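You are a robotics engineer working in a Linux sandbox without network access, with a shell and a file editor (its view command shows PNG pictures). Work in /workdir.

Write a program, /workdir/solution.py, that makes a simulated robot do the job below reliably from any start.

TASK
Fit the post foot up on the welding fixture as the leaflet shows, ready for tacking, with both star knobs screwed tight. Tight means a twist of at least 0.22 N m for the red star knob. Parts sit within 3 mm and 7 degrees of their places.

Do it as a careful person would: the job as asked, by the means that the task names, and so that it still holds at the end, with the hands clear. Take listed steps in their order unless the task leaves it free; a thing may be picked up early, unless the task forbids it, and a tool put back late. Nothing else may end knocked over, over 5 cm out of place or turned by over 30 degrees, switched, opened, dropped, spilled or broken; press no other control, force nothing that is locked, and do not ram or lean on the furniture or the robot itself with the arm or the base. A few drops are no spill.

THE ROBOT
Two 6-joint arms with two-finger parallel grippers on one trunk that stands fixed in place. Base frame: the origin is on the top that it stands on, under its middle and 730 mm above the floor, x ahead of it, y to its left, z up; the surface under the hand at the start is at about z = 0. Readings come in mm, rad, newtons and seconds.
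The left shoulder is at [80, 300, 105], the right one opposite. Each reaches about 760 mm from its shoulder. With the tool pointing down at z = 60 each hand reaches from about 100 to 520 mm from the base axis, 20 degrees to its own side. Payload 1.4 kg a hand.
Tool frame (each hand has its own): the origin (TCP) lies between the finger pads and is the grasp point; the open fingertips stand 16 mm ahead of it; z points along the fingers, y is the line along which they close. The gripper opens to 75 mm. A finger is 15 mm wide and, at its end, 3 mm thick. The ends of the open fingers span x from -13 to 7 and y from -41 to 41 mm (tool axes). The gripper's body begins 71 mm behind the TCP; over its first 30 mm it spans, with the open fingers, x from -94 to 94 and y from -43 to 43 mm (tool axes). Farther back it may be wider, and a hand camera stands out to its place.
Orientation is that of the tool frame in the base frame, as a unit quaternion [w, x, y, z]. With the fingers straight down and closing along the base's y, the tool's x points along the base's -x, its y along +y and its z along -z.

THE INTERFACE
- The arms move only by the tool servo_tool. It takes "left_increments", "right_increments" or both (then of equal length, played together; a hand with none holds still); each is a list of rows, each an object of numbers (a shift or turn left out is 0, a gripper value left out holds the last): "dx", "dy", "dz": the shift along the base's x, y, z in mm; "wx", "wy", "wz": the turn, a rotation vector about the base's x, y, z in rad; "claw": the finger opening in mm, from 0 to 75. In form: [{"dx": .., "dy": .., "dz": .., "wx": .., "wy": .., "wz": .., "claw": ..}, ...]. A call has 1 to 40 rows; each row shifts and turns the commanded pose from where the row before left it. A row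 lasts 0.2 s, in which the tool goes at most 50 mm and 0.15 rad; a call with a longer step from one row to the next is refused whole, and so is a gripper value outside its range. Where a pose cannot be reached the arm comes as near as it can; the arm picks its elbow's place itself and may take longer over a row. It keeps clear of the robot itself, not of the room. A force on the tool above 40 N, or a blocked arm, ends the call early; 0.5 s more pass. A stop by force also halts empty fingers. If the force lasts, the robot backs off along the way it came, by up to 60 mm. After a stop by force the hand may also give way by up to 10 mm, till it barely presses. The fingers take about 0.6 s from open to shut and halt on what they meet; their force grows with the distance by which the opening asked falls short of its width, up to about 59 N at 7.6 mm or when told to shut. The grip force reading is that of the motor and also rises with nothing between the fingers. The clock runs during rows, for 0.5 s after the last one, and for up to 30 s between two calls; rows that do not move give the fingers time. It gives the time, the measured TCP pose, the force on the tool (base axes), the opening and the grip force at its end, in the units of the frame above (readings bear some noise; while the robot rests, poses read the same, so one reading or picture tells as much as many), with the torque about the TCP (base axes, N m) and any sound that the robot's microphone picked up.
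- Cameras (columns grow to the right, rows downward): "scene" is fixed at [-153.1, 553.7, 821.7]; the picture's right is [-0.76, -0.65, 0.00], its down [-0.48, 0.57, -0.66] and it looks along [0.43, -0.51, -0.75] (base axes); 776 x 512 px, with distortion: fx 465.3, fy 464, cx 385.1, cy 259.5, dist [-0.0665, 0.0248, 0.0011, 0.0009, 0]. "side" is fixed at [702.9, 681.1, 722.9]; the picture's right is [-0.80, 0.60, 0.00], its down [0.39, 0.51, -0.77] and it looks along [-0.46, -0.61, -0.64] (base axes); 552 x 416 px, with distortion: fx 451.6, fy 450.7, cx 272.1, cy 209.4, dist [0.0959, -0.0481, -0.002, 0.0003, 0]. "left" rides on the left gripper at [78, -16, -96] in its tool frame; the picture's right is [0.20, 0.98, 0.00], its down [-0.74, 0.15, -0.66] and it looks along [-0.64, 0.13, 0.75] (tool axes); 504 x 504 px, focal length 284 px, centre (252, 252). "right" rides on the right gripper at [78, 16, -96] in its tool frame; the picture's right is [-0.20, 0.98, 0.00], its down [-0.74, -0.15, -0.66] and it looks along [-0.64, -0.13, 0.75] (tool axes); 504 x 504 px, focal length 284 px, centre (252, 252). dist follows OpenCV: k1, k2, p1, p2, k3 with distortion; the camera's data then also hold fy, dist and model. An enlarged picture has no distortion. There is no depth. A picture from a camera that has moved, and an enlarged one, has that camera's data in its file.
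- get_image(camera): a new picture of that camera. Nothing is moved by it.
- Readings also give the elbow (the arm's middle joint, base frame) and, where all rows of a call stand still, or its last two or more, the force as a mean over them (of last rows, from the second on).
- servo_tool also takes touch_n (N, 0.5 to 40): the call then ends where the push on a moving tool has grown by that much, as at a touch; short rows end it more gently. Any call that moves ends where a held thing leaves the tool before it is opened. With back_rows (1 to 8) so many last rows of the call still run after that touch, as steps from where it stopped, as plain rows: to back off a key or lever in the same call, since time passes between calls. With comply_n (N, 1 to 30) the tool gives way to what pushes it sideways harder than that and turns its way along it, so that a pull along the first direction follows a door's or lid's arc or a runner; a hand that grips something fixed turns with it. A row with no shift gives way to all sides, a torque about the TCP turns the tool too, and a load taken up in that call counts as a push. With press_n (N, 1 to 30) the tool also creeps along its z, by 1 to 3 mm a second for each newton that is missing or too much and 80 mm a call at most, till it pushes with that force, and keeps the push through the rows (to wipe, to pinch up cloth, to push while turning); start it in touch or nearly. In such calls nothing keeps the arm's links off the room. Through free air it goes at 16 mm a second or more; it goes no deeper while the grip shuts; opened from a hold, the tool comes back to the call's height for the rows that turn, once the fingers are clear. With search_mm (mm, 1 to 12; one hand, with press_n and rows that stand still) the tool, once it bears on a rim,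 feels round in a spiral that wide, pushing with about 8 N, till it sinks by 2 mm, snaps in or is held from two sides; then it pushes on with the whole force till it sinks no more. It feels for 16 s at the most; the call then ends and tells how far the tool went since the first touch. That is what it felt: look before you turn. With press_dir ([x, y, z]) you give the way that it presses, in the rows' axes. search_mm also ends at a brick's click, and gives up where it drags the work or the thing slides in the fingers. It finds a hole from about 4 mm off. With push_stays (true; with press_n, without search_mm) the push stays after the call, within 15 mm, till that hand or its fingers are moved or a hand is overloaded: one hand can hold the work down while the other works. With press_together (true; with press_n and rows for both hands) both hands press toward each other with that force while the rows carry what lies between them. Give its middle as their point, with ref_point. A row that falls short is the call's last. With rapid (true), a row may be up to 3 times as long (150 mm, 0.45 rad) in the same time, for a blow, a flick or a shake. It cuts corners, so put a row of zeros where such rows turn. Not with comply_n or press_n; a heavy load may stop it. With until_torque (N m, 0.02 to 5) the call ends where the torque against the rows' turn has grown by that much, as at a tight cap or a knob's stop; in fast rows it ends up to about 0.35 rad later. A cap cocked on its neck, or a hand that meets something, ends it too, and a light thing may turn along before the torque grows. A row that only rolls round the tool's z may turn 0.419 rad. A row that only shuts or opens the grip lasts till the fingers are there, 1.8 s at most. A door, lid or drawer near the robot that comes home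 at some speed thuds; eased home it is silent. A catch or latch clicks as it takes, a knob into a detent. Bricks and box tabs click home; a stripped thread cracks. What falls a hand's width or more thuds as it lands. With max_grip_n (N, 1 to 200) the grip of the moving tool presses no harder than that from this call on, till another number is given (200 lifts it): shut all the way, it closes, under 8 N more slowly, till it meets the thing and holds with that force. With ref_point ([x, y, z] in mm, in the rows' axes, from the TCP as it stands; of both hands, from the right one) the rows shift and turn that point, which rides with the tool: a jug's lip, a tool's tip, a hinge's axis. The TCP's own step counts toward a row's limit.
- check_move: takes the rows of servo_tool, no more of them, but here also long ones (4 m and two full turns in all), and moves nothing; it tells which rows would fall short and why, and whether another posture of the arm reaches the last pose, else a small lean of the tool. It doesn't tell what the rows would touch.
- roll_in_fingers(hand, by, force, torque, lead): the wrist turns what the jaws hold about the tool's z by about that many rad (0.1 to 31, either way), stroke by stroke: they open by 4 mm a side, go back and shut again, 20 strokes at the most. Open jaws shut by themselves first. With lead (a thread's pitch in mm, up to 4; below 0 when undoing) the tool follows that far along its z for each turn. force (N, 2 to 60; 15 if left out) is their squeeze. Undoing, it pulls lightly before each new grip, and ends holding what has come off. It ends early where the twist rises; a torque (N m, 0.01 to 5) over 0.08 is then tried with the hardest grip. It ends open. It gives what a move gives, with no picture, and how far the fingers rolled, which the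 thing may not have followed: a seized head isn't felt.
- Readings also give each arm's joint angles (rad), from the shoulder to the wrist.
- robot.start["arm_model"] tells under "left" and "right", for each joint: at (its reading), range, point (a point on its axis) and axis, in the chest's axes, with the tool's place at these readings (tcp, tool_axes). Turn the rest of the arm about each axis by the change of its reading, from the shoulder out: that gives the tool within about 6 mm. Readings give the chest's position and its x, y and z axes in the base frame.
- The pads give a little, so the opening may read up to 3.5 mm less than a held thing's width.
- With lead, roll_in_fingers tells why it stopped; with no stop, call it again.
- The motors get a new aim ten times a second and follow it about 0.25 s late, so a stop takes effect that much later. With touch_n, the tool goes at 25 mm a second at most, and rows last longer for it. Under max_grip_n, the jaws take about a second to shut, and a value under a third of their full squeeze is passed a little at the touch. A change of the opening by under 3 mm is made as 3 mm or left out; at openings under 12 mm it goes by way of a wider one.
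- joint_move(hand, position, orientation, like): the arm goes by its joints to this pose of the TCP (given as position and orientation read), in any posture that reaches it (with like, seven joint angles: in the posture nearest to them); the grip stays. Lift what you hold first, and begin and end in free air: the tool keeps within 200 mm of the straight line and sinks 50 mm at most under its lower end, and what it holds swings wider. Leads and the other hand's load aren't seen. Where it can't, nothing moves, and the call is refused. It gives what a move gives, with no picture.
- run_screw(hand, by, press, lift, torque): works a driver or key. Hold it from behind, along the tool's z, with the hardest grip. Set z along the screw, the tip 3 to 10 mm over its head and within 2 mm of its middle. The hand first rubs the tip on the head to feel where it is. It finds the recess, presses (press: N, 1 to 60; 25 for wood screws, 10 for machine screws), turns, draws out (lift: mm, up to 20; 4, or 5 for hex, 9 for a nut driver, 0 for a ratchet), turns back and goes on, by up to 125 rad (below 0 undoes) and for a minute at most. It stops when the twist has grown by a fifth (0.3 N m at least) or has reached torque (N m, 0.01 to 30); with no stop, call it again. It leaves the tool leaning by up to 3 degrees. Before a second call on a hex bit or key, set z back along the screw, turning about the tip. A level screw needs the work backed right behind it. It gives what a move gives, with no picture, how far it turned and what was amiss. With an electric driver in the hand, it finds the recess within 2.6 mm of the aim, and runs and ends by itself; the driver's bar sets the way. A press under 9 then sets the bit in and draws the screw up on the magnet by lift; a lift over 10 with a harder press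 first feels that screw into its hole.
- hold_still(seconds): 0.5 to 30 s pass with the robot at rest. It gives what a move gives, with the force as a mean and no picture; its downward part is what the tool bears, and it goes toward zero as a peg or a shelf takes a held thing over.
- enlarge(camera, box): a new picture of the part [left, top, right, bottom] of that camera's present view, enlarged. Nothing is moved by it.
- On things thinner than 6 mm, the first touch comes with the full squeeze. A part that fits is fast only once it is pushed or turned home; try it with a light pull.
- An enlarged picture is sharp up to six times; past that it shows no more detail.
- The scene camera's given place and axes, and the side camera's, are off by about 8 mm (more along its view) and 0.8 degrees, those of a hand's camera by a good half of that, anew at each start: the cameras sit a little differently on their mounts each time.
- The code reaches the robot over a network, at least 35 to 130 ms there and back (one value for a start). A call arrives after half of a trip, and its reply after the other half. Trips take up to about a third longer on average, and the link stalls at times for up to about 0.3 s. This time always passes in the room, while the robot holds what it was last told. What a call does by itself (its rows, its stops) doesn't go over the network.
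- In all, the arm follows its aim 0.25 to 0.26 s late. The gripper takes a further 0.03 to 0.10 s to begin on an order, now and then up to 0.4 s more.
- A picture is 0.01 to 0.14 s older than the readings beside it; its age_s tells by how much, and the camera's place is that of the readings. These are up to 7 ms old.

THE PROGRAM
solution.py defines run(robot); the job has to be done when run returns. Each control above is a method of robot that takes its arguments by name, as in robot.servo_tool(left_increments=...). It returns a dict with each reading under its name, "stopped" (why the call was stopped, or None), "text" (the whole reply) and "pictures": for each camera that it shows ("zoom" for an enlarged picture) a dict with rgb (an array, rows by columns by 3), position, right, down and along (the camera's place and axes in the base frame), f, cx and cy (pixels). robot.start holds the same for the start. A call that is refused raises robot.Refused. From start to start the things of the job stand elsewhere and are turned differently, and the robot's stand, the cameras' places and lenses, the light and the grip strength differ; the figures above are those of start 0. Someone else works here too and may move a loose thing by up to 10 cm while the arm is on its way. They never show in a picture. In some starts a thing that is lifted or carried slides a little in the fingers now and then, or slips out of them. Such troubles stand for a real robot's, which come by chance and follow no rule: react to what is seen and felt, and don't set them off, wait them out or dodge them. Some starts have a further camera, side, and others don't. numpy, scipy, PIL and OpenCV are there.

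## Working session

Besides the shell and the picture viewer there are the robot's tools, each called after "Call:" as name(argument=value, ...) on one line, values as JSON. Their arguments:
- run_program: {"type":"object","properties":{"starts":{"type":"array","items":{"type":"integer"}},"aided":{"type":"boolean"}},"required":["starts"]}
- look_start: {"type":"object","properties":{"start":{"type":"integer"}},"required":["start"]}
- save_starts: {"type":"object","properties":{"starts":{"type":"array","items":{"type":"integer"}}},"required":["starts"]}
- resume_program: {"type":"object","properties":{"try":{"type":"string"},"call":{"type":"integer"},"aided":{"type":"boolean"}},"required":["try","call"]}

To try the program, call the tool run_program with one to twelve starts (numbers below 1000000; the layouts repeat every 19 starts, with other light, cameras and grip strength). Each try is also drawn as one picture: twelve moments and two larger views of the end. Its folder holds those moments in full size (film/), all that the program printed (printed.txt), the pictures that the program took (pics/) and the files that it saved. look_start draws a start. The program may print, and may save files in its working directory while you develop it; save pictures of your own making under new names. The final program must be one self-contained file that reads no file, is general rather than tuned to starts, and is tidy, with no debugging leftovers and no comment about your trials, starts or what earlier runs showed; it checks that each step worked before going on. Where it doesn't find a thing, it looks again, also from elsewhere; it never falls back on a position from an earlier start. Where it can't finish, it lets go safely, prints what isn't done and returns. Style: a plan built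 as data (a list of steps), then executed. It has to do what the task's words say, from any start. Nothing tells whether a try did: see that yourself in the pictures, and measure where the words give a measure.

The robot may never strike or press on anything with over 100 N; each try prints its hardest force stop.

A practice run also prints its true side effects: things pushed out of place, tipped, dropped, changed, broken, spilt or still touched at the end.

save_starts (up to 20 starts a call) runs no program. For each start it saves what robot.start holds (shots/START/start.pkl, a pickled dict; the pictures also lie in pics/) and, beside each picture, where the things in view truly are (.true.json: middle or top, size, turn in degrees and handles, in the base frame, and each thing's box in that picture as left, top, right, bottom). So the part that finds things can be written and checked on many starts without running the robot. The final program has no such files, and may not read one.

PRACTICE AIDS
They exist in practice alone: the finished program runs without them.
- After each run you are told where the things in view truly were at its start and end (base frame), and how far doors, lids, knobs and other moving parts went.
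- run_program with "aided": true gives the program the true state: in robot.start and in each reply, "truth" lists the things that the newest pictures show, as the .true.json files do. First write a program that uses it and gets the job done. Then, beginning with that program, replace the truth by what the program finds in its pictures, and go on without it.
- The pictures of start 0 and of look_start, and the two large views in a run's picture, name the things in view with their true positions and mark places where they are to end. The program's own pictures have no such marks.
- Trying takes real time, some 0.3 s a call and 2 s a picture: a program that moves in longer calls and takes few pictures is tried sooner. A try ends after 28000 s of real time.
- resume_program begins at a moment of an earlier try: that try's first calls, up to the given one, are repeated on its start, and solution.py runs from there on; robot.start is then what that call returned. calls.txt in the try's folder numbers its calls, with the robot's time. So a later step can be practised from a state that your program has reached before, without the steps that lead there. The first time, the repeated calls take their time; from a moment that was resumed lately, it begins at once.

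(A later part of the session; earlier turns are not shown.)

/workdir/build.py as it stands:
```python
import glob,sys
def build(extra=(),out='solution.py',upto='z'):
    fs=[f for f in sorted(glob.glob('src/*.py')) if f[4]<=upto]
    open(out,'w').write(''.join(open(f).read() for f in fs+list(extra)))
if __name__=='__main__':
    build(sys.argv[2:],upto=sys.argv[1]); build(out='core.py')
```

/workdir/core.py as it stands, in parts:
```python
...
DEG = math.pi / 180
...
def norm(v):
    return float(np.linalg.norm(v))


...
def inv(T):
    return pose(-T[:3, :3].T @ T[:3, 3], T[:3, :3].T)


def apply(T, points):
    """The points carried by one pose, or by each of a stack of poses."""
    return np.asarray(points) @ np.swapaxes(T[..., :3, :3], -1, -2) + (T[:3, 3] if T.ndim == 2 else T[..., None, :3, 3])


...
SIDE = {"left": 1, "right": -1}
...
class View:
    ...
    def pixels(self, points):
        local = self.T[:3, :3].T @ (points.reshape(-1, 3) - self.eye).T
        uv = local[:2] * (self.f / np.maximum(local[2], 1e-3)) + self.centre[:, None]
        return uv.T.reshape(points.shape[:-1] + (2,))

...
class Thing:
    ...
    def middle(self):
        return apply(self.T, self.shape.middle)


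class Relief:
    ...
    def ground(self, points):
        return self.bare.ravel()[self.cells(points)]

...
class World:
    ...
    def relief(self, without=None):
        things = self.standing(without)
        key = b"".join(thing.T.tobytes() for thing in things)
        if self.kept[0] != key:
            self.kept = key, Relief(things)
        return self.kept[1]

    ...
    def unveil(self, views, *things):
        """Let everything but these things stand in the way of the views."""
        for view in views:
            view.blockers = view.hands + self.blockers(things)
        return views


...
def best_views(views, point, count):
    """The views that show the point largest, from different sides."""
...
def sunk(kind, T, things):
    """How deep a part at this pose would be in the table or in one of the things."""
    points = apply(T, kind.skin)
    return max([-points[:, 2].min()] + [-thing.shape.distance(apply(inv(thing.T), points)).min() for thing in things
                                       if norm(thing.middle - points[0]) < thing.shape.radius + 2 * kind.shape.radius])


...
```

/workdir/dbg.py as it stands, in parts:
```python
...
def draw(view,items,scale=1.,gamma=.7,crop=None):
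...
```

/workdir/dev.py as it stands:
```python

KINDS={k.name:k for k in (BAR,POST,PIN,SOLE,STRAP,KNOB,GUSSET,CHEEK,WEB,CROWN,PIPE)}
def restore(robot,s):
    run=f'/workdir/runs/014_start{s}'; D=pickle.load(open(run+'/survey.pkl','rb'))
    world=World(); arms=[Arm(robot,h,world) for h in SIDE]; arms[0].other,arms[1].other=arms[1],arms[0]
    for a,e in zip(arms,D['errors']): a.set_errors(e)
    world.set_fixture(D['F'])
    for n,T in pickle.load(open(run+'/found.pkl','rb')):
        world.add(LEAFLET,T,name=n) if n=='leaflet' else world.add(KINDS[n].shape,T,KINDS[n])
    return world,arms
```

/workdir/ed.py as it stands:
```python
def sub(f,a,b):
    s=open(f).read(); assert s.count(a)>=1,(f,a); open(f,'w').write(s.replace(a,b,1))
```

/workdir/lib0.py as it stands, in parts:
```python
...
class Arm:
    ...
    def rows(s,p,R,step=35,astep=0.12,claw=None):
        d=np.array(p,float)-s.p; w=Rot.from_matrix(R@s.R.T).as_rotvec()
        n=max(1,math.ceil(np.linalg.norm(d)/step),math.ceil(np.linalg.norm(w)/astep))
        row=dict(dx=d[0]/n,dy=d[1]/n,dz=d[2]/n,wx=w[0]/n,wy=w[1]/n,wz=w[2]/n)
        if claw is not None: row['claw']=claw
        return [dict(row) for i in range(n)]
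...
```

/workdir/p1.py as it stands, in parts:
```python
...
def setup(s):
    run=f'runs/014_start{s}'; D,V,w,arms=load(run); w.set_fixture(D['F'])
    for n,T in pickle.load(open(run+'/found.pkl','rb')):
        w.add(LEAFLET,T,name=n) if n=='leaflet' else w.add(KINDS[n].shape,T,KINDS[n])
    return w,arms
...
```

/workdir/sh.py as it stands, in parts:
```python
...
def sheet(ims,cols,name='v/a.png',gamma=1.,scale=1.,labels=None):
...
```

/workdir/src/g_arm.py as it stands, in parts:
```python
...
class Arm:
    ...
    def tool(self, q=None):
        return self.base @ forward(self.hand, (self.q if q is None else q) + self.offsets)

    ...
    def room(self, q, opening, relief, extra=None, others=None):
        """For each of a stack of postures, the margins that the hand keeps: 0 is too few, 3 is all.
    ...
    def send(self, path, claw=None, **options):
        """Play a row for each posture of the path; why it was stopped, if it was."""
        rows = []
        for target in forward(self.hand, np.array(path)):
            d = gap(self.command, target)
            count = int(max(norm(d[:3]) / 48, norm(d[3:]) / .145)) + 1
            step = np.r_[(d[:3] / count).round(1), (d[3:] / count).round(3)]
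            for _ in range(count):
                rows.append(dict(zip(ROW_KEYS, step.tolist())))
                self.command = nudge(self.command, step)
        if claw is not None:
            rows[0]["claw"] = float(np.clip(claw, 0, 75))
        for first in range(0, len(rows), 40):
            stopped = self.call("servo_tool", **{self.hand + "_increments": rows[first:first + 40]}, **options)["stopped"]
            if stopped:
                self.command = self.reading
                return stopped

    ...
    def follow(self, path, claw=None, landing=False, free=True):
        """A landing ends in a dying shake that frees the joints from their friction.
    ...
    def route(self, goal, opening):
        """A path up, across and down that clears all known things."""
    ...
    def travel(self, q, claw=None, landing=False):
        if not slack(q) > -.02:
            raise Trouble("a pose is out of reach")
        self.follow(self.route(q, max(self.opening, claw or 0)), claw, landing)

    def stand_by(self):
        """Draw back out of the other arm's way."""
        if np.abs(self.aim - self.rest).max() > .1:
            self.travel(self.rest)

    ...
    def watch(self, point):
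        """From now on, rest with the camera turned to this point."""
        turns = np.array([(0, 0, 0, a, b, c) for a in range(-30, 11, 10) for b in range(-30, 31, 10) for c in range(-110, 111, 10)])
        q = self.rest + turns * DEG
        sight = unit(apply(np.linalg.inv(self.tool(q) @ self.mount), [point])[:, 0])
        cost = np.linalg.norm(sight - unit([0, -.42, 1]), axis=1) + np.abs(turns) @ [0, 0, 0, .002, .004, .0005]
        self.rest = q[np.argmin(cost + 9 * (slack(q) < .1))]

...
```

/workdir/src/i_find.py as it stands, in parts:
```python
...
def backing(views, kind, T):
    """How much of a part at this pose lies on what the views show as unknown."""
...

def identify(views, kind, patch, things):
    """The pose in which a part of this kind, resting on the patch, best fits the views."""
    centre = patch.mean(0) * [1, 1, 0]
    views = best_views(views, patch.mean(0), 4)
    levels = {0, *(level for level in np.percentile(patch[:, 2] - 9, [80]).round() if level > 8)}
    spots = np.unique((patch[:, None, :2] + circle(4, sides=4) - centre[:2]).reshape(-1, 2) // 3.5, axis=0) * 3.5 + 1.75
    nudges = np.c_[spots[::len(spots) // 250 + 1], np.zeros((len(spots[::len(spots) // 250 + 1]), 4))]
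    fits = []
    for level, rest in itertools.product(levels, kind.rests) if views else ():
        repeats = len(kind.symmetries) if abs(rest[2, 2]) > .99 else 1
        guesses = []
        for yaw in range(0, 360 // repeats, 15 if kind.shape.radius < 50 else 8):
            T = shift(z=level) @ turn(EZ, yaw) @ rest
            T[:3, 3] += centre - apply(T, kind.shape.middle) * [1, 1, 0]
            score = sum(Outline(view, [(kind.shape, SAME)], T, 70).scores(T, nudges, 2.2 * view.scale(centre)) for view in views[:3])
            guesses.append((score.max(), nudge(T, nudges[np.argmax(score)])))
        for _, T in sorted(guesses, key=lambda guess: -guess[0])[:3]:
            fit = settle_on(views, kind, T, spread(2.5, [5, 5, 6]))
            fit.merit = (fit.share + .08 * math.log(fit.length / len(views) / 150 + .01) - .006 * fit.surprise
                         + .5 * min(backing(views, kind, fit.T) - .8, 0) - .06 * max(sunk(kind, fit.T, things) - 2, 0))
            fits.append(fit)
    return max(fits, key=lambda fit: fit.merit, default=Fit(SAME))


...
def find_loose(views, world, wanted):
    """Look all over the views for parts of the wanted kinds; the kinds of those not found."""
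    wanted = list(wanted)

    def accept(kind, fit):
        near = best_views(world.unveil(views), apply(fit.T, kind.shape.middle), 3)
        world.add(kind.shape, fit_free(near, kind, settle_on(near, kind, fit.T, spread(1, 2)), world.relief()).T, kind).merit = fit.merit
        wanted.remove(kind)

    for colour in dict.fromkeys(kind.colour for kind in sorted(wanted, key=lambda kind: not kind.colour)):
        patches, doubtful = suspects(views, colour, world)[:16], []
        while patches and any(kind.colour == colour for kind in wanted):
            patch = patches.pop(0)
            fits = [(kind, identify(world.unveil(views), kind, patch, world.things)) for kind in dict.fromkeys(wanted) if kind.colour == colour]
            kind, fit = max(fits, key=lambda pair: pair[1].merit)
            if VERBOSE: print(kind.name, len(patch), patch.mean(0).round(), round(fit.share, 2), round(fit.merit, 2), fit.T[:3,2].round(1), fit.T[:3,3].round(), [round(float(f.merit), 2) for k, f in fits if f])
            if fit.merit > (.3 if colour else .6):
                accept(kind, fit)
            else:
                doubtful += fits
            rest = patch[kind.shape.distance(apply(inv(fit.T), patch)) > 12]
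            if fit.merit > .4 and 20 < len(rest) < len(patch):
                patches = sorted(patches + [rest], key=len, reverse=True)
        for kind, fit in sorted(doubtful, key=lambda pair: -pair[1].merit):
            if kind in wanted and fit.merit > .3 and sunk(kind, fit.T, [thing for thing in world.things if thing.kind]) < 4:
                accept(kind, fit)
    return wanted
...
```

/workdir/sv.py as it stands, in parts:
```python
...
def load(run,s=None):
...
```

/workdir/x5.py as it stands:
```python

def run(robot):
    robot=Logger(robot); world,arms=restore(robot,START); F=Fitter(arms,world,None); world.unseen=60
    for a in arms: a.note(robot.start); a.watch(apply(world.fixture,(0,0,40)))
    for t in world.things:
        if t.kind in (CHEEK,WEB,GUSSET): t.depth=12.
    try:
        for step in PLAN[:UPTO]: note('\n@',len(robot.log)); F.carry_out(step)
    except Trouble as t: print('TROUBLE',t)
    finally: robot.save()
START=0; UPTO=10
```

```bash
cd /workdir && python3 - <<'EOF'
from ed import sub
sub('src/g_arm.py','''        turns = np.array([(0, 0, 0, a, b, c) for a in range(-30, 11, 10) for b in range(-30, 31, 10) for c in range(-110, 111, 10)])
        q = self.rest + turns * DEG
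''','''        turns = np.array(list(itertools.product((0, 25 * SIDE[self.hand]), [0], [0], range(-30, 11, 10), range(-60, 61, 10), range(-110, 111, 10))))
        q = self.rest + turns * DEG
        q, turns = (table[self.room(q, 75, self.world.relief()) == 3] for table in (q, turns))
''')
sub('src/g_arm.py','''np.abs(turns) @ [0, 0, 0, .002, .004, .0005]
''','''np.abs(turns) @ [.002, 0, 0, .002, .003, .0005]
        cost += np.maximum(210 - np.linalg.norm(self.tool(q)[:, :2, 3] - point[:2], axis=1), 0) / 120
''')
sub('src/g_arm.py','''            self.travel(self.rest)''','''            self.travel(self.rest, claw=None if self.load else 75)''')
sub('src/g_arm.py','''        self.follow(self.route(q, max(self.opening, claw or 0)), claw, landing)''','''        path = self.route(q, self.opening), self.route(q, max(self.opening, claw or 0))
        self.follow(path[1], claw, landing)''')
sub('src/g_arm.py','''        path = self.route(q, self.opening), self.route(q, max(self.opening, claw or 0))
        self.follow(path[1], claw, landing)''','''        self.follow(self.route(q, max(self.opening, claw or 0)), claw, landing)''')
sub('src/g_arm.py','''        if claw is not None:
            rows[0]["claw"] = float(np.clip(claw, 0, 75))
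''','''        if claw is not None:
            rows[max(0, min(len(rows) // 2, len(rows) - 6))]["claw"] = float(np.clip(claw, 0, 75))
''')
sub('src/g_arm.py','rows[max(0, min(len(rows) // 2, len(rows) - 6))]','rows[min(len(rows) - 1, 4)]')
EOF
python3 build.py z devlog.py dev.py x5.py; python3 - <<'EOF'
from p1 import *
for s in (0,3,9,10):
    w,arms=setup(s)
    for a in arms:
        P=apply(w.fixture,(0,0,40)); a.watch(P); C=a.tool(a.rest)@a.mount; l=apply(inv(C),P); print(s,a.hand,np.degrees(a.rest).round(),a.tool(a.rest)[:3,3].round(),C[:3,3].round(),(l/l[2]).round(2),l[2].round(),a.room(a.rest[None],75,w.relief()))
EOF
```

```text
0 left [   8.  -24.  108.   76.   50. -110.] [288. 170. 294.] [272. 195. 418.] [ 0.21 -0.43  1.  ] 398.0 [3]
0 right [ -8. -24. 108.  76. -30. -50.] [ 268. -276.  198.] [ 178. -353.  237.] [ 0.36 -0.33  1.  ] 323.0 [3]
3 left [ 33. -24. 108.  76.  20. 110.] [267. 414. 196.] [197. 504. 259.] [-0.46  0.06  1.  ] 340.0 [3]
3 right [ -8. -24. 108.  76. -60. 110.] [ 279. -162.  320.] [ 281. -212.  440.] [-0.25 -0.39  1.  ] 500.0 [3]
9 left [   8.  -24.  108.   76.   60. -110.] [285. 161. 329.] [277. 214. 441.] [ 0.17 -0.38  1.  ] 501.0 [3]
9 right [  -8.  -24.  108.   76.   -0. -100.] [ 277. -385.  201.] [ 232. -454.  301.] [0.19 0.19 1.  ] 360.0 [3]
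10 left [ 33. -24. 108.  76.  30. 110.] [284. 391. 208.] [224. 484. 251.] [-0.4  -0.08  1.  ] 336.0 [3]
10 right [ -8. -24. 108.  76. -60. 110.] [ 279. -164.  314.] [ 271. -206.  422.] [-0.16 -0.48  1.  ] 470.0 [3]
```

Call:
resume_program(try="014_start0", call=96, aided=true)

```text
start 0: the program ran to its end; ended at 361 s after 7 calls; force stops 0; side effects: none; picture: runs/019_start0/film.png
truly, at the start (base frame, mm): slotted sole plate middle [420.0, -320.0, 18.0], turned -90.0 degrees; crown plate middle [420.0, -460.0, 17.0], turned -90.0 degrees; socket pipe middle [402.0, -62.0, 43.0], turned -85.0 degrees; rest bar middle [190.0, 440.0, 14.0], turned -87.0 degrees; locating pin middle [576.0, 173.0, 24.0], turned -176.0 degrees; heel post middle [397.0, 32.0, 21.0], turned 91.0 degrees; clamp strap middle [485.0, 299.0, 6.0], turned -63.0 degrees; gusset plate middle [272.0, -479.0, 31.0], turned -90.0 degrees; cheek plate middle [272.0, -330.0, 40.0], turned -90.0 degrees; web plate middle [272.0, -408.0, 36.0], turned -90.0 degrees; rest bar middle [99.0, 24.0, 14.0], turned 115.0 degrees; locating pin middle [150.0, 321.0, 24.0], turned 100.0 degrees; heel post middle [364.0, 427.0, 21.0], turned 104.0 degrees; clamp strap middle [163.0, 111.0, 6.0], turned -154.0 degrees; gusset plate middle [328.0, -479.0, 31.0], turned -90.0 degrees; cheek plate middle [328.0, -330.0, 40.0], turned -90.0 degrees
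truly, at the end (base frame, mm): slotted sole plate middle [420.0, -320.0, 18.0], turned -90.0 degrees; crown plate middle [420.0, -460.0, 17.0], turned -90.0 degrees; socket pipe middle [402.0, -62.0, 43.0], turned -85.0 degrees; rest bar middle [241.0, 415.0, 14.0], turned -89.0 degrees; locating pin middle [576.0, 173.0, 24.0], turned -176.0 degrees; heel post middle [397.0, 32.0, 21.0], turned 91.0 degrees; clamp strap middle [485.0, 299.0, 6.0], turned -63.0 degrees; gusset plate middle [272.0, -479.0, 31.0], turned -90.0 degrees; cheek plate middle [272.0, -330.0, 40.0], turned -90.0 degrees; web plate middle [272.0, -408.0, 36.0], turned -90.0 degrees; rest bar middle [99.0, 24.0, 14.0], turned 115.0 degrees; locating pin middle [150.0, 321.0, 24.0], turned 100.0 degrees; heel post middle [364.0, 427.0, 21.0], turned 104.0 degrees; clamp strap middle [163.0, 111.0, 6.0], turned -154.0 degrees; gusset plate middle [328.0, -479.0, 31.0], turned -90.0 degrees; cheek plate middle [328.0, -330.0, 40.0], turned -90.0 degrees
TROUBLE the left arm was stopped: stopped in row 13 (left hand): the held thing left the tool; the commanded pose is now the measured one
```

```bash
cd /workdir && cat $(ls -d runs/* | tail -1)/notes.txt
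```

```text
@ 1; 
pick rest bar left 1.5; seen 0.68 463 [1.3 -0.5 0.0 -0.0 0.0 0.8]; #0; grip -0.3 [-0.3 0.8 0.0 -0.2 -0.3 -0.0]; 
seat rest bar left 0.2; STOP stopped in row 13 (left hand): the held thing left the tool; the commanded pose is now the measured one; 
```

```bash
cd /workdir && cat > f5.py <<'EOF'
from p1 import *
ims=[]
for s,name in eval(sys.argv[1]):
    w,arms=setup(s); D,V,_,_=load(f'runs/014_start{s}'); V=V[:-6]
    th=min((t for t in w.things if t.name==name),key=lambda t:-t.middle[0]) if isinstance(name,str) else None
    P=th.middle if th else apply(w.fixture,name)
    lf=[t for t in w.things if t.name=='leaflet'][0]
    print(s,P.round(),th and sunk(th.kind,th.T,[lf]))
    for v in best_views(w.unveil(V,th,lf),P,4):
        im=draw(v,([(th.shape,th.T,(255,0,0))] if th else [])+[(lf.shape,lf.T,(0,0,255))],2.5); c=(v.pixels(P)+.5)*2.5
        ims.append(cv2.getRectSubPix(im,(330,300),(float(c[0]),float(c[1]))))
sheet(ims,4)
EOF
python3 f5.py "[(10,'socket pipe'),(15,(-40,178,-5))]"
```

```text
10 [556. 338.  10.] 1.0227306910898069
15 [272. 212.  19.] None
```

View /workdir/v/a.png

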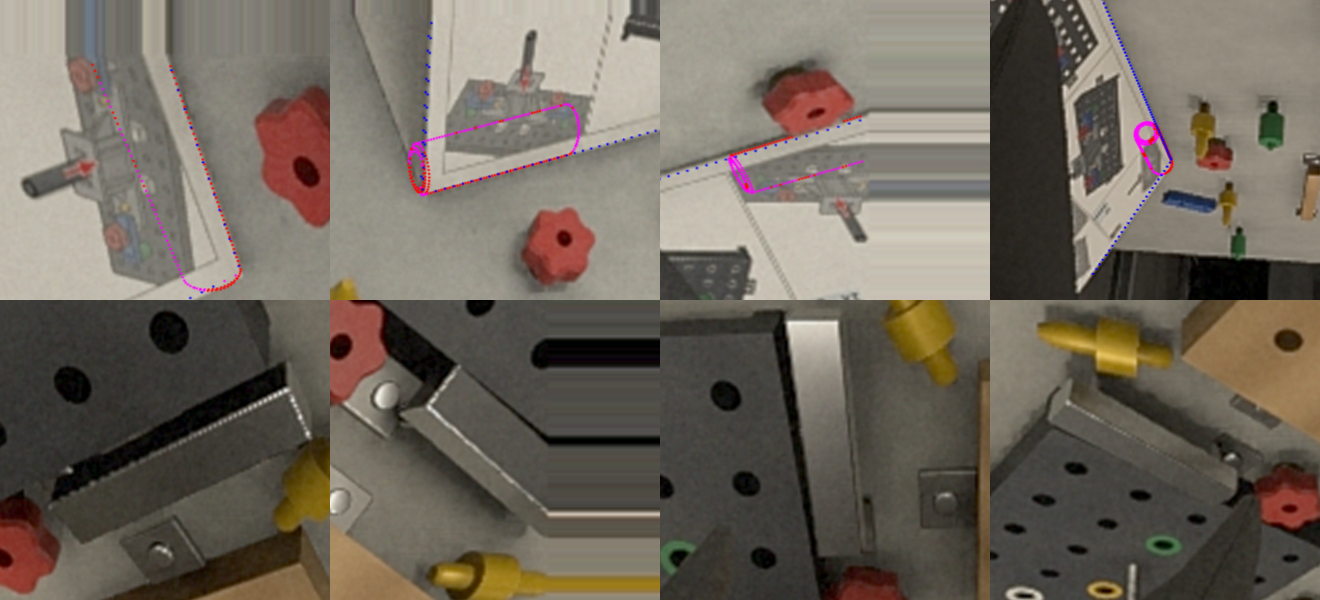

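```bash
cd /workdir && python3 - <<'EOF'
from ed import sub
sub('src/i_find.py','''                         + .5 * min(backing(views, kind, fit.T) - .8, 0) - .06 * max(sunk(kind, fit.T, things) - 2, 0))
''','''                         + .5 * min(backing(views, kind, fit.T) - .8, 0) - .06 * max(sunk(kind, fit.T, world.things) - 2, 0))
            middle = apply(fit.T, kind.shape.middle)
            fit.merit -= world.relief().ground(middle) > middle[2] + 3
''')
sub('src/i_find.py','def identify(views, kind, patch, things):','def identify(views, kind, patch, world):')
sub('src/i_find.py','kind, patch, world.things))','kind, patch, world))')
EOF
python3 build.py z; OMP_NUM_THREADS=1 python3 f1.py "[10]" 1 | tail -5 | cut -c1-200 &  OMP_NUM_THREADS=1 python3 f1.py "[15]" 1 | tail -20 | cut -c1-200; wait; cat f3.py
```

```text
rest bar 19 [629. -66.   9.] 0.25 0.01 [-0.3 -1.   0.1] [627. -49.  11.] [-0.03, 0.01]
rest bar 13 [443. -58.   9.] 0.29 -0.39 [ 0.1 -0.   1. ] [443. -73.   7.] [-0.4, -0.39]
rest bar 13 [652. 428.   9.] 0.34 -0.07 [-0. -0. -1.] [650. 411.  12.] [-0.25, -0.07]
rest bar 12 [ 447. -204.    9.] 0.43 0.03 [-1.   0.  -0.1] [ 440. -200.    7.] [-0.44, 0.03]
    knob 0.61 [e-1.0 top24 tilt0], knob 0.58 [e-1.0 top23 tilt4], strap 0.78, strap 0.90, post 0.72, post 0.64, pin 0.55, pin 0.57, bar 0.56, bar 0.55 [e287.5 top32 tilt12 vs 24 88], pipe 0.49 [e312.0
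rest bar 180 [ 533. -164.   17.] 0.45 0.41 [-0.1 -0.   1. ] [ 534. -127.   30.] [0.25, 0.41]
rest bar 126 [ 578. -235.    9.] 0.31 0.1 [-0.1 -0.1  1. ] [ 581. -233.   11.] [-0.01, 0.1]
rest bar 119 [ 532. -174.   16.] 0.44 0.41 [-0.1  0.1  1. ] [ 533. -141.   29.] [0.23, 0.41]
socket pipe 117 [440. -29.   9.] 0.76 0.68 [-0.  0.  1.] [437. -26.   2.] [0.68, -0.07]
rest bar 84 [ 108. -339.   10.] 0.44 0.28 [ 0.1 -0.   1. ] [ 115. -336.   11.] [0.28]
rest bar 77 [ 530. -182.   16.] 0.46 0.42 [-0.1 -0.1  1. ] [ 535. -126.   29.] [0.42]
rest bar 73 [ 530. -184.   17.] 0.44 0.41 [-0.1  0.1  1. ] [ 532. -145.   30.] [0.41]
rest bar 63 [ 530. -187.   17.] 0.46 0.43 [-0.1 -0.   1. ] [ 535. -130.   29.] [0.43]
rest bar 56 [  77. -390.   16.] 0.37 0.06 [ 0.1  0.  -1. ] [  60. -386.   15.] [0.06]
rest bar 48 [ 70. 390.  16.] 0.2 -0.12 [-0. -0. -1.] [ 62. 387.  14.] [-0.12]
rest bar 39 [311. 322.  29.] 0.21 -0.19 [0. 0. 1.] [313. 328.  35.] [-0.19]
rest bar 24 [58.  2.  9.] 0.15 -0.24 [-0.  0.  1.] [ 61. -17.  11.] [-0.24]
rest bar 23 [232. 217.   9.] 0.32 -0.06 [-0.1  0.   1. ] [243. 215.  12.] [-0.06]
rest bar 22 [ 407. -320.   11.] 0.24 -0.06 [-0.1 -0.1  1. ] [ 406. -311.   13.] [-0.06]
rest bar 21 [ 30. -47.   9.] 0.22 -0.29 [ 0.1 -0.   1. ] [ 35. -38.  12.] [-0.29]
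rest bar 21 [604. 200.   9.] 0.44 0.28 [ 0. -0.  1.] [614. 197.  12.] [0.28]
rest bar 17 [ 438. -314.   20.] 0.35 -0.06 [ 0.  0. -1.] [ 446. -320.   14.] [-0.06]
rest bar 15 [313. 381.  29.] 0.23 -0.16 [0. 0. 1.] [316. 393.  34.] [-0.16]
rest bar 13 [104. 224.   9.] 0.17 -0.12 [-0.   0.1 -1. ] [102. 238.  16.] [-0.12]
    knob 0.65 [e-1.0 top24 tilt0], knob 0.58 [e-1.0 top24 tilt0], strap 0.63 [e3.0 top12 tilt0 vs 12 0], strap 0.82, post 0.57 [e1.2 top19 tilt90 vs 22 90], post 0.77, pin 0.60 [e0.6 top19 tilt90 vs 2
from sv import *
KINDS={k.name:k for k in (BAR,POST,PIN,SOLE,STRAP,KNOB,GUSSET,CHEEK,WEB,CROWN,PIPE)}
ims=[];lab=[]
for s,xy in ((15,(263,215)),(17,(372,396)),(3,(160,554)),(13,(493,369))):
    run=f'runs/014_start{s}'; D,V,w,arms=load(run); V=V[:-6]; w.set_fixture(D['F']); T=truths(run,D['F'])
    t=min(T,key=lambda t:norm(np.array(t['centre'][:2])-xy)); m=t['c']
    for n,P in pickle.load(open(run+'/found.pkl','rb')):
        if n=='leaflet': w.add(LEAFLET,P,name=n)
        elif n not in('rest bar','socket pipe'): w.add(KINDS[n].shape,P,KINDS[n])
    w.unveil(V); p=suspects(V,None,w); print(s,m.round(),[(len(x),x.mean(0)[:2].round().tolist()) for x in p[:16]])
    for v in (best_views(V,m,4)*4)[:4]:
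        im=(255*(v.rgb/255.)**.7).astype(np.uint8); im[...,0][v.odd[0]]=200; im[...,2][~v.odd[1]]=200
        ims.append(cv2.resize(cv2.getRectSubPix(im,(160,160),tuple(v.pixels(m).tolist())),None,fx=1.5,fy=1.5)); lab.append(s)
sheet(ims,4,labels=lab)
```

```bash
cd /workdir && ls && wc -l src/*
```

```text
an1.py
an2.py
build.py
core.py
dbg.py
dev.py
devlog.py
ed.py
f1.py
f2.py
f3.py
f4.py
f5.py
fitk0.py
fs.py
k1.py
k2.py
k3.py
k4.py
kin.py
kin1.py
lay.py
lib0.py
log0.py
m1.py
m2.py
m3.py
m4.py
m5.py
m6.py
m7.py
mo.py
mos.py
mv0.py
o1.py
o2.py
o3.py
o4.py
o5.py
o6.py
p1.py
p2.py
p3.py
pics
pnp0.py
poses1.py
runs
sh.py
shots
solution.py
src
start0
sv.py
t1.py
t2.py
t3.py
v
x1.py
x2.py
x3.py
x4.py
x5.py
x6.py
  113 src/a_math.py
   57 src/b_kin.py
  148 src/c_shape.py
  184 src/d_parts.py
  249 src/e_vision.py
   98 src/f_world.py
  228 src/g_arm.py
  207 src/h_survey.py
  186 src/i_find.py
  190 src/j_plan.py
   27 src/k_steps.py
  225 src/l_work.py
 1912 total
```

```bash
cd /workdir && cat src/a_math.py src/b_kin.py src/c_shape.py
```

```text
"""Fits the post foot up on the welding fixture with two arms, guided by the cameras."""
import collections
import functools
import itertools
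import math

import cv2
import numpy as np
from scipy.spatial import ConvexHull

cv2.setNumThreads(1)

# ---------------------------------------------------------------- poses (mm, rad; 4 x 4 matrices)

EX, EY, EZ = np.eye(3)
DEG = math.pi / 180
SPIN = np.array([np.cross(np.eye(3), axis) for axis in np.eye(3)])


def unit(v):
    v = np.asarray(v, float)
    return v / np.maximum(np.linalg.norm(v, axis=-1, keepdims=True), 1e-12)


def norm(v):
    return float(np.linalg.norm(v))


def rot(vector):
    return cv2.Rodrigues(np.asarray(vector, float).reshape(3, 1))[0]


def rotvec(R):
    axis = np.array([R[2, 1] - R[1, 2], R[0, 2] - R[2, 0], R[1, 0] - R[0, 1]]) / 2
    sine, cosine = norm(axis), (np.trace(R) - 1) / 2
    if sine < 1e-6:
        return axis if cosine > 0 else cv2.Rodrigues(np.ascontiguousarray(R))[0].ravel()
    return axis / sine * math.atan2(sine, cosine)


def pose(p=(0, 0, 0), R=None):
    T = np.eye(4)
    T[:3, 3] = p
    if R is not None:
        T[:3, :3] = R
    return T


def shift(x=0., y=0., z=0.):
    return pose((x, y, z))


def turn(axis, degrees):
    return pose(R=rot(np.asarray(axis, float) * degrees * DEG))


def inv(T):
    return pose(-T[:3, :3].T @ T[:3, 3], T[:3, :3].T)


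def apply(T, points):
    """The points carried by one pose, or by each of a stack of poses."""
    return np.asarray(points) @ np.swapaxes(T[..., :3, :3], -1, -2) + (T[:3, 3] if T.ndim == 2 else T[..., None, :3, 3])


def nudge(T, d):
    """T shifted by d[:3] and turned by d[3:] about its own origin, in the outer frame's axes."""
    return pose(T[:3, 3] + d[:3], rot(d[3:]) @ T[:3, :3])


def gap(A, B):
    """The nudge that takes pose A to pose B."""
    return np.r_[B[:3, 3] - A[:3, 3], rotvec(B[:3, :3] @ A[:3, :3].T)]


def align(a, b):
    """The least rotation that takes direction a to direction b."""
    axis = np.cross(a, b)
    if norm(axis) < 1e-9 and np.dot(a, b) < 0:
        return rot(unit(np.cross(a, EX if abs(a[0]) < .9 else EY)) * math.pi)
    return rot(unit(axis) * math.atan2(norm(axis), np.dot(a, b)))


def orthonormal(M):
    u, _, vt = np.linalg.svd(M)
    return u @ vt


def from_quaternion(q):
    v = np.asarray(q[1:], float)
    return rot(unit(v) * 2 * math.atan2(norm(v), q[0]))


def cross(a, b):
    a, b = np.asarray(a), np.asarray(b)
    return np.stack([a[..., 1] * b[..., 2] - a[..., 2] * b[..., 1], a[..., 2] * b[..., 0] - a[..., 0] * b[..., 2],
                     a[..., 0] * b[..., 1] - a[..., 1] * b[..., 0]], -1)


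def dot(a, b):
    return np.einsum("...i,...i->...", a, b)


def wrap(angle):
    return (angle + math.pi) % (2 * math.pi) - math.pi


def yaws(count):
    return np.array([turn(EZ, 360 * i / count) for i in range(count)])


SAME = np.eye(4)
DOWN = turn(EY, 180)


# ---------------------------------------------------------------- arm kinematics

SIDE = {"left": 1, "right": -1}
LINKS = np.array([[0, 0, 0], [20.4, 0, 105], [0, 0, 264], [-60, 0, 244.6], [0, 0, 74], [0, 0, 0], [44, 0, 166.2]])
AXES = np.array([EZ, EY, EY, EY, EX, EZ])
SPINS = [np.cross(np.eye(3), axis) for axis in AXES]
LOW = np.array([-2.55, -1.536, .42, -1.536, -1.536, -2.059])
HIGH = np.array([2.55, 2.059, 3.054, 1.536, 1.536, 2.059])


def shoulder(hand):
    return np.array([60., 300. * SIDE[hand], 0.])


def chain(hand, q):
    """Tool pose, and a point on each joint's axis with that axis; for one set of angles or a stack of them."""
    p, R = shoulder(hand) + np.zeros(q.shape[:-1] + (3,)), np.eye(3)
    sines, cosines = np.sin(q)[..., None, None], np.cos(q)[..., None, None]
    points, axes = [], []
    for j, K in enumerate(SPINS):
        p = p + R @ LINKS[j]
        R = R @ (np.eye(3) + sines[..., j, :, :] * K + (1 - cosines[..., j, :, :]) * (K @ K))
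        points.append(p)
        axes.append(R @ AXES[j])
    T = np.zeros(q.shape[:-1] + (4, 4))
    T[..., :3, :3], T[..., :3, 3], T[..., 3, 3] = R, p + R @ LINKS[6], 1
    return T, np.stack(points, -2), np.stack(axes, -2)


def forward(hand, q):
    return chain(hand, q)[0]


def joints(hand, T):
    """Joint angles for one tool pose or a stack of them; not a number where it is too far away."""
    R = T[..., :3, :3]
    w = T[..., :3, 3] - R @ LINKS[6] - shoulder(hand)
    yaw = np.arctan2(w[..., 1], w[..., 0])
    c, s = np.cos(yaw)[..., None], np.sin(yaw)[..., None]
    out, across = c * R[..., 0, :] + s * R[..., 1, :], c * R[..., 1, :] - s * R[..., 0, :]
    pitch = (np.arctan2(out[..., 2], R[..., 2, 2]) + 1) % (2 * math.pi) - 1
    r = np.hypot(w[..., 0], w[..., 1]) - LINKS[1, 0] - LINKS[4, 2] * np.sin(pitch)
    z = w[..., 2] - LINKS[1, 2] - LINKS[4, 2] * np.cos(pitch)
    upper, fore = LINKS[2, 2], norm(LINKS[3])
    with np.errstate(invalid="ignore"):
        bend = np.arccos((r * r + z * z - upper ** 2 - fore ** 2) / (2 * upper * fore))
    lift = np.arctan2(r, z) - np.arctan2(fore * np.sin(bend), upper + fore * np.cos(bend))
    elbow = bend - math.atan2(LINKS[3, 0], LINKS[3, 2])
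    return np.stack([yaw, lift, elbow, pitch - lift - elbow, -np.arcsin(np.clip(across[..., 2], -1, 1)),
                     np.arctan2(across[..., 0], across[..., 1])], -1)


def slack(q):
    """How far the joints are from their nearest stop; below zero out of reach."""
    return np.nan_to_num(np.minimum(q - LOW, HIGH - q), nan=-1.).min(-1)


# ---------------------------------------------------------------- solid models

def rectangle(width, depth, x=0., y=0.):
    return np.array([[-1, -1], [1, -1], [1, 1], [-1, 1]]) * [width / 2, depth / 2] + [x, y]


def circle(radius, x=0., y=0., sides=24):
    a = (np.arange(sides) + .5) * 2 * math.pi / sides
    return np.c_[x + radius * np.cos(a), y + radius * np.sin(a)]


def mirrored(half):
    """An anticlockwise outline from its right half, listed from the bottom up."""
    half = np.array(half, float)
    return np.r_[half, half[::-1] * [-1, 1]]


class Shape:
    """A rigid thing: points along its edges to match with pictures, convex pieces for hiding and collision."""

    def __init__(self, spacing=1.5):
        self.spacing, self.lines, self.cones, self.pieces = spacing, [], [], []

    def line(self, a, b, face_a, face_b):
        count = max(1, int(norm(b - a) / self.spacing + .37))
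        points = a + np.outer((np.arange(count) + .5) / count, b - a)
        self.lines.append(np.c_[points, np.tile(np.r_[(b - a) / count, face_a, face_b], (count, 1))])

    def rim(self, outline, z, up, frame=SAME, hole=False):
        points, R = apply(frame, np.c_[outline, np.full(len(outline), z)]), frame[:3, :3]
        for a, b in zip(points, np.roll(points, -1, 0)):
            self.line(a, b, R[:, 2] * up, unit(cross(b - a, R[:, 2])) * (-1 if hole else 1))

    def piece(self, outline, z0, z1, frame=SAME):
        self.pieces.append(apply(frame, [(x, y, z) for x, y in outline for z in (z0, z1)]))

    def prism(self, outline, z0, z1, holes=(), pieces=None, frame=SAME):
        for z, up in ((z0, -1), (z1, 1)):
            self.rim(outline, z, up, frame)
            for hole in holes:
                self.rim(hole, z, up, frame, hole=True)
        sides = unit(np.roll(outline, -1, 0) - outline)
        outward = np.c_[sides[:, 1], -sides[:, 0], np.zeros(len(sides))] @ frame[:3, :3].T
        for i, (x, y) in enumerate(outline):
            if sides[i - 1, 0] * sides[i, 1] - sides[i - 1, 1] * sides[i, 0] > .45:
                self.line(*apply(frame, [(x, y, z0), (x, y, z1)]), outward[i - 1], outward[i])
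        for part in [outline] if pieces is None else pieces:
            self.piece(part, z0, z1, frame)
        return self

    def lathe(self, profile, x=0., y=0.):
        """A convex turned piece; its profile is (radius, z) from the bottom up."""
        profile = np.array(profile, float)
        steps = np.diff(np.r_[[[0, profile[0, 1]]], profile, [[0, profile[-1, 1]]]], axis=0)
        faces = unit(np.c_[steps[:, 1], -steps[:, 0]])
        for (r, z), below, above in zip(profile, faces, faces[1:]):
            count = max(8, int(2 * math.pi * r / self.spacing + .37))
            out = np.c_[circle(1, sides=count), np.zeros(count)]
            self.lines.append(np.c_[out * r + [x, y, z], cross(EZ, out) * 2 * math.pi * r / count,
                                    out * below[0] + EZ * below[1], out * above[0] + EZ * above[1]])
        self.cones += [(x, y, *a, *b) for a, b in zip(profile, profile[1:])]
        self.pieces.append(np.array([(u, v, z) for r, z in profile for u, v in circle(r, x, y, 12)]))
        return self

    def loft(self, sections):
        """A piece through a row of cross sections, each a loop of corners; the first is its free end."""
        sections = np.array(sections, float)
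        for i, (a, b) in enumerate(zip(sections, sections[1:])):
            faces = unit(cross(np.roll(b, -1, 0) - a, b - np.roll(a, -1, 0)))
            faces *= np.sign(dot(faces, a + np.roll(a, -1, 0) - 2 * a.mean(0)))[:, None]
            for k in range(len(a)):
                self.line(a[k], b[k], faces[k - 1], faces[k])
                if i == 0:
                    self.line(a[k - 1], a[k], faces[k - 1], EZ * np.sign(a[0, 2] - b[0, 2]))
            self.pieces.append(np.r_[a, b])
        return self

    def finish(self):
        self.samples = np.concatenate(self.lines) if self.lines else np.zeros((0, 12))
        hulls = [np.unique(ConvexHull(p).equations.round(4), axis=0) for p in self.pieces]
        self.planes = np.concatenate(hulls)
        self.starts = np.cumsum([0] + [len(h) for h in hulls[:-1]])
        self.corners = np.concatenate(self.pieces)
        self.low, self.high = self.corners.min(0), self.corners.max(0)
        self.middle = (self.low + self.high) / 2
        self.radius = np.linalg.norm(self.corners - self.middle, axis=1).max()
        return self

    def edges(self, eye):
        """Edge points facing the eye: place, step along the edge, outward direction, and whether on the outline."""
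        P, step, a, b = np.split(self.samples, 4, axis=1)
        sight = unit(eye - P)
        fa, fb = dot(a, sight), dot(b, sight)
        seen = np.maximum(fa, fb) > .03
        rows = [np.c_[P, step, unit(a + b), np.minimum(fa, fb) < .03][seen]]
        for x, y, r0, z0, r1, z1 in self.cones:
            toward, slope = eye[:2] - [x, y], (r1 - r0) / (z1 - z0)
            cosine = (r0 + slope * (eye[2] - z0)) / max(norm(toward), 1e-6)
            if abs(cosine) < 1:
                count = max(1, int((z1 - z0) / self.spacing + .37))
                for angle in math.atan2(toward[1], toward[0]) + math.acos(cosine) * np.array([1, -1]):
                    out = np.array([math.cos(angle), math.sin(angle), 0])
                    along = (out * (r1 - r0) + EZ * (z1 - z0)) / count
                    points = out * r0 + [x, y, z0] + np.outer(np.arange(count) + .5, along)
                    rows.append(np.c_[points, np.tile(np.r_[along, unit(out - EZ * slope), 1], (count, 1))])
        return np.concatenate(rows)

    def distance(self, points):
        """About how far the points are outside; below zero inside."""
        heights = points @ self.planes[:, :3].T + self.planes[:, 3]
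        return np.maximum.reduceat(heights, self.starts, axis=-1).min(-1)

    def hides(self, points, eye, margin=0.):
        """Which points the eye cannot see for this shape, grown by the margin."""
        ray = points - eye
        t = np.clip(ray @ (self.middle - eye) / dot(ray, ray), 0, 1)
        near = np.linalg.norm(eye + ray * t[:, None] - self.middle, axis=1) < self.radius + 2 * margin + 1
        hidden = np.zeros(len(points), bool)
        if near.any():
            start = (points[near] @ self.planes[:, :3].T + self.planes[:, 3] - margin).astype(np.float32)
            end = (self.planes[:, :3] @ eye + self.planes[:, 3] - margin).astype(np.float32)
            t = start / (start - end + 1e-9)
            enter = np.where(start > 0, np.where(end > 0, 2, t), 0)
            leave = np.where((end > 0) & (start <= 0), t, 1)
            hidden[near] = (np.maximum.reduceat(enter, self.starts, axis=1)
                            < np.minimum.reduceat(leave, self.starts, axis=1)).any(1)
        return hidden


class Rod:
    """A link of an arm, as a round-ended rod between two points."""

    def __init__(self, a, b, girth):
        self.a, self.b, self.girth = a, b, girth
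        self.middle, self.radius = (a + b) / 2, np.linalg.norm(b - a, axis=-1) / 2 + girth

    def distance(self, points):
        a, along = self.a[..., None, :], (self.b - self.a)[..., None, :]
        t = np.clip(dot(points - a, along) / dot(along, along), 0, 1)
        return np.linalg.norm(points - a - t[..., None] * along, axis=-1) - self.girth

    def hides(self, points, eye, margin=0.):
        ray, centres = points - eye, np.linspace(self.a, self.b, 8) - eye
        squared, along = dot(ray, ray)[:, None], ray @ centres.T
        t = np.clip(along / squared, 0, 1)
        return (t * t * squared - 2 * t * along + dot(centres, centres) < (self.girth + margin) ** 2).any(1)
```

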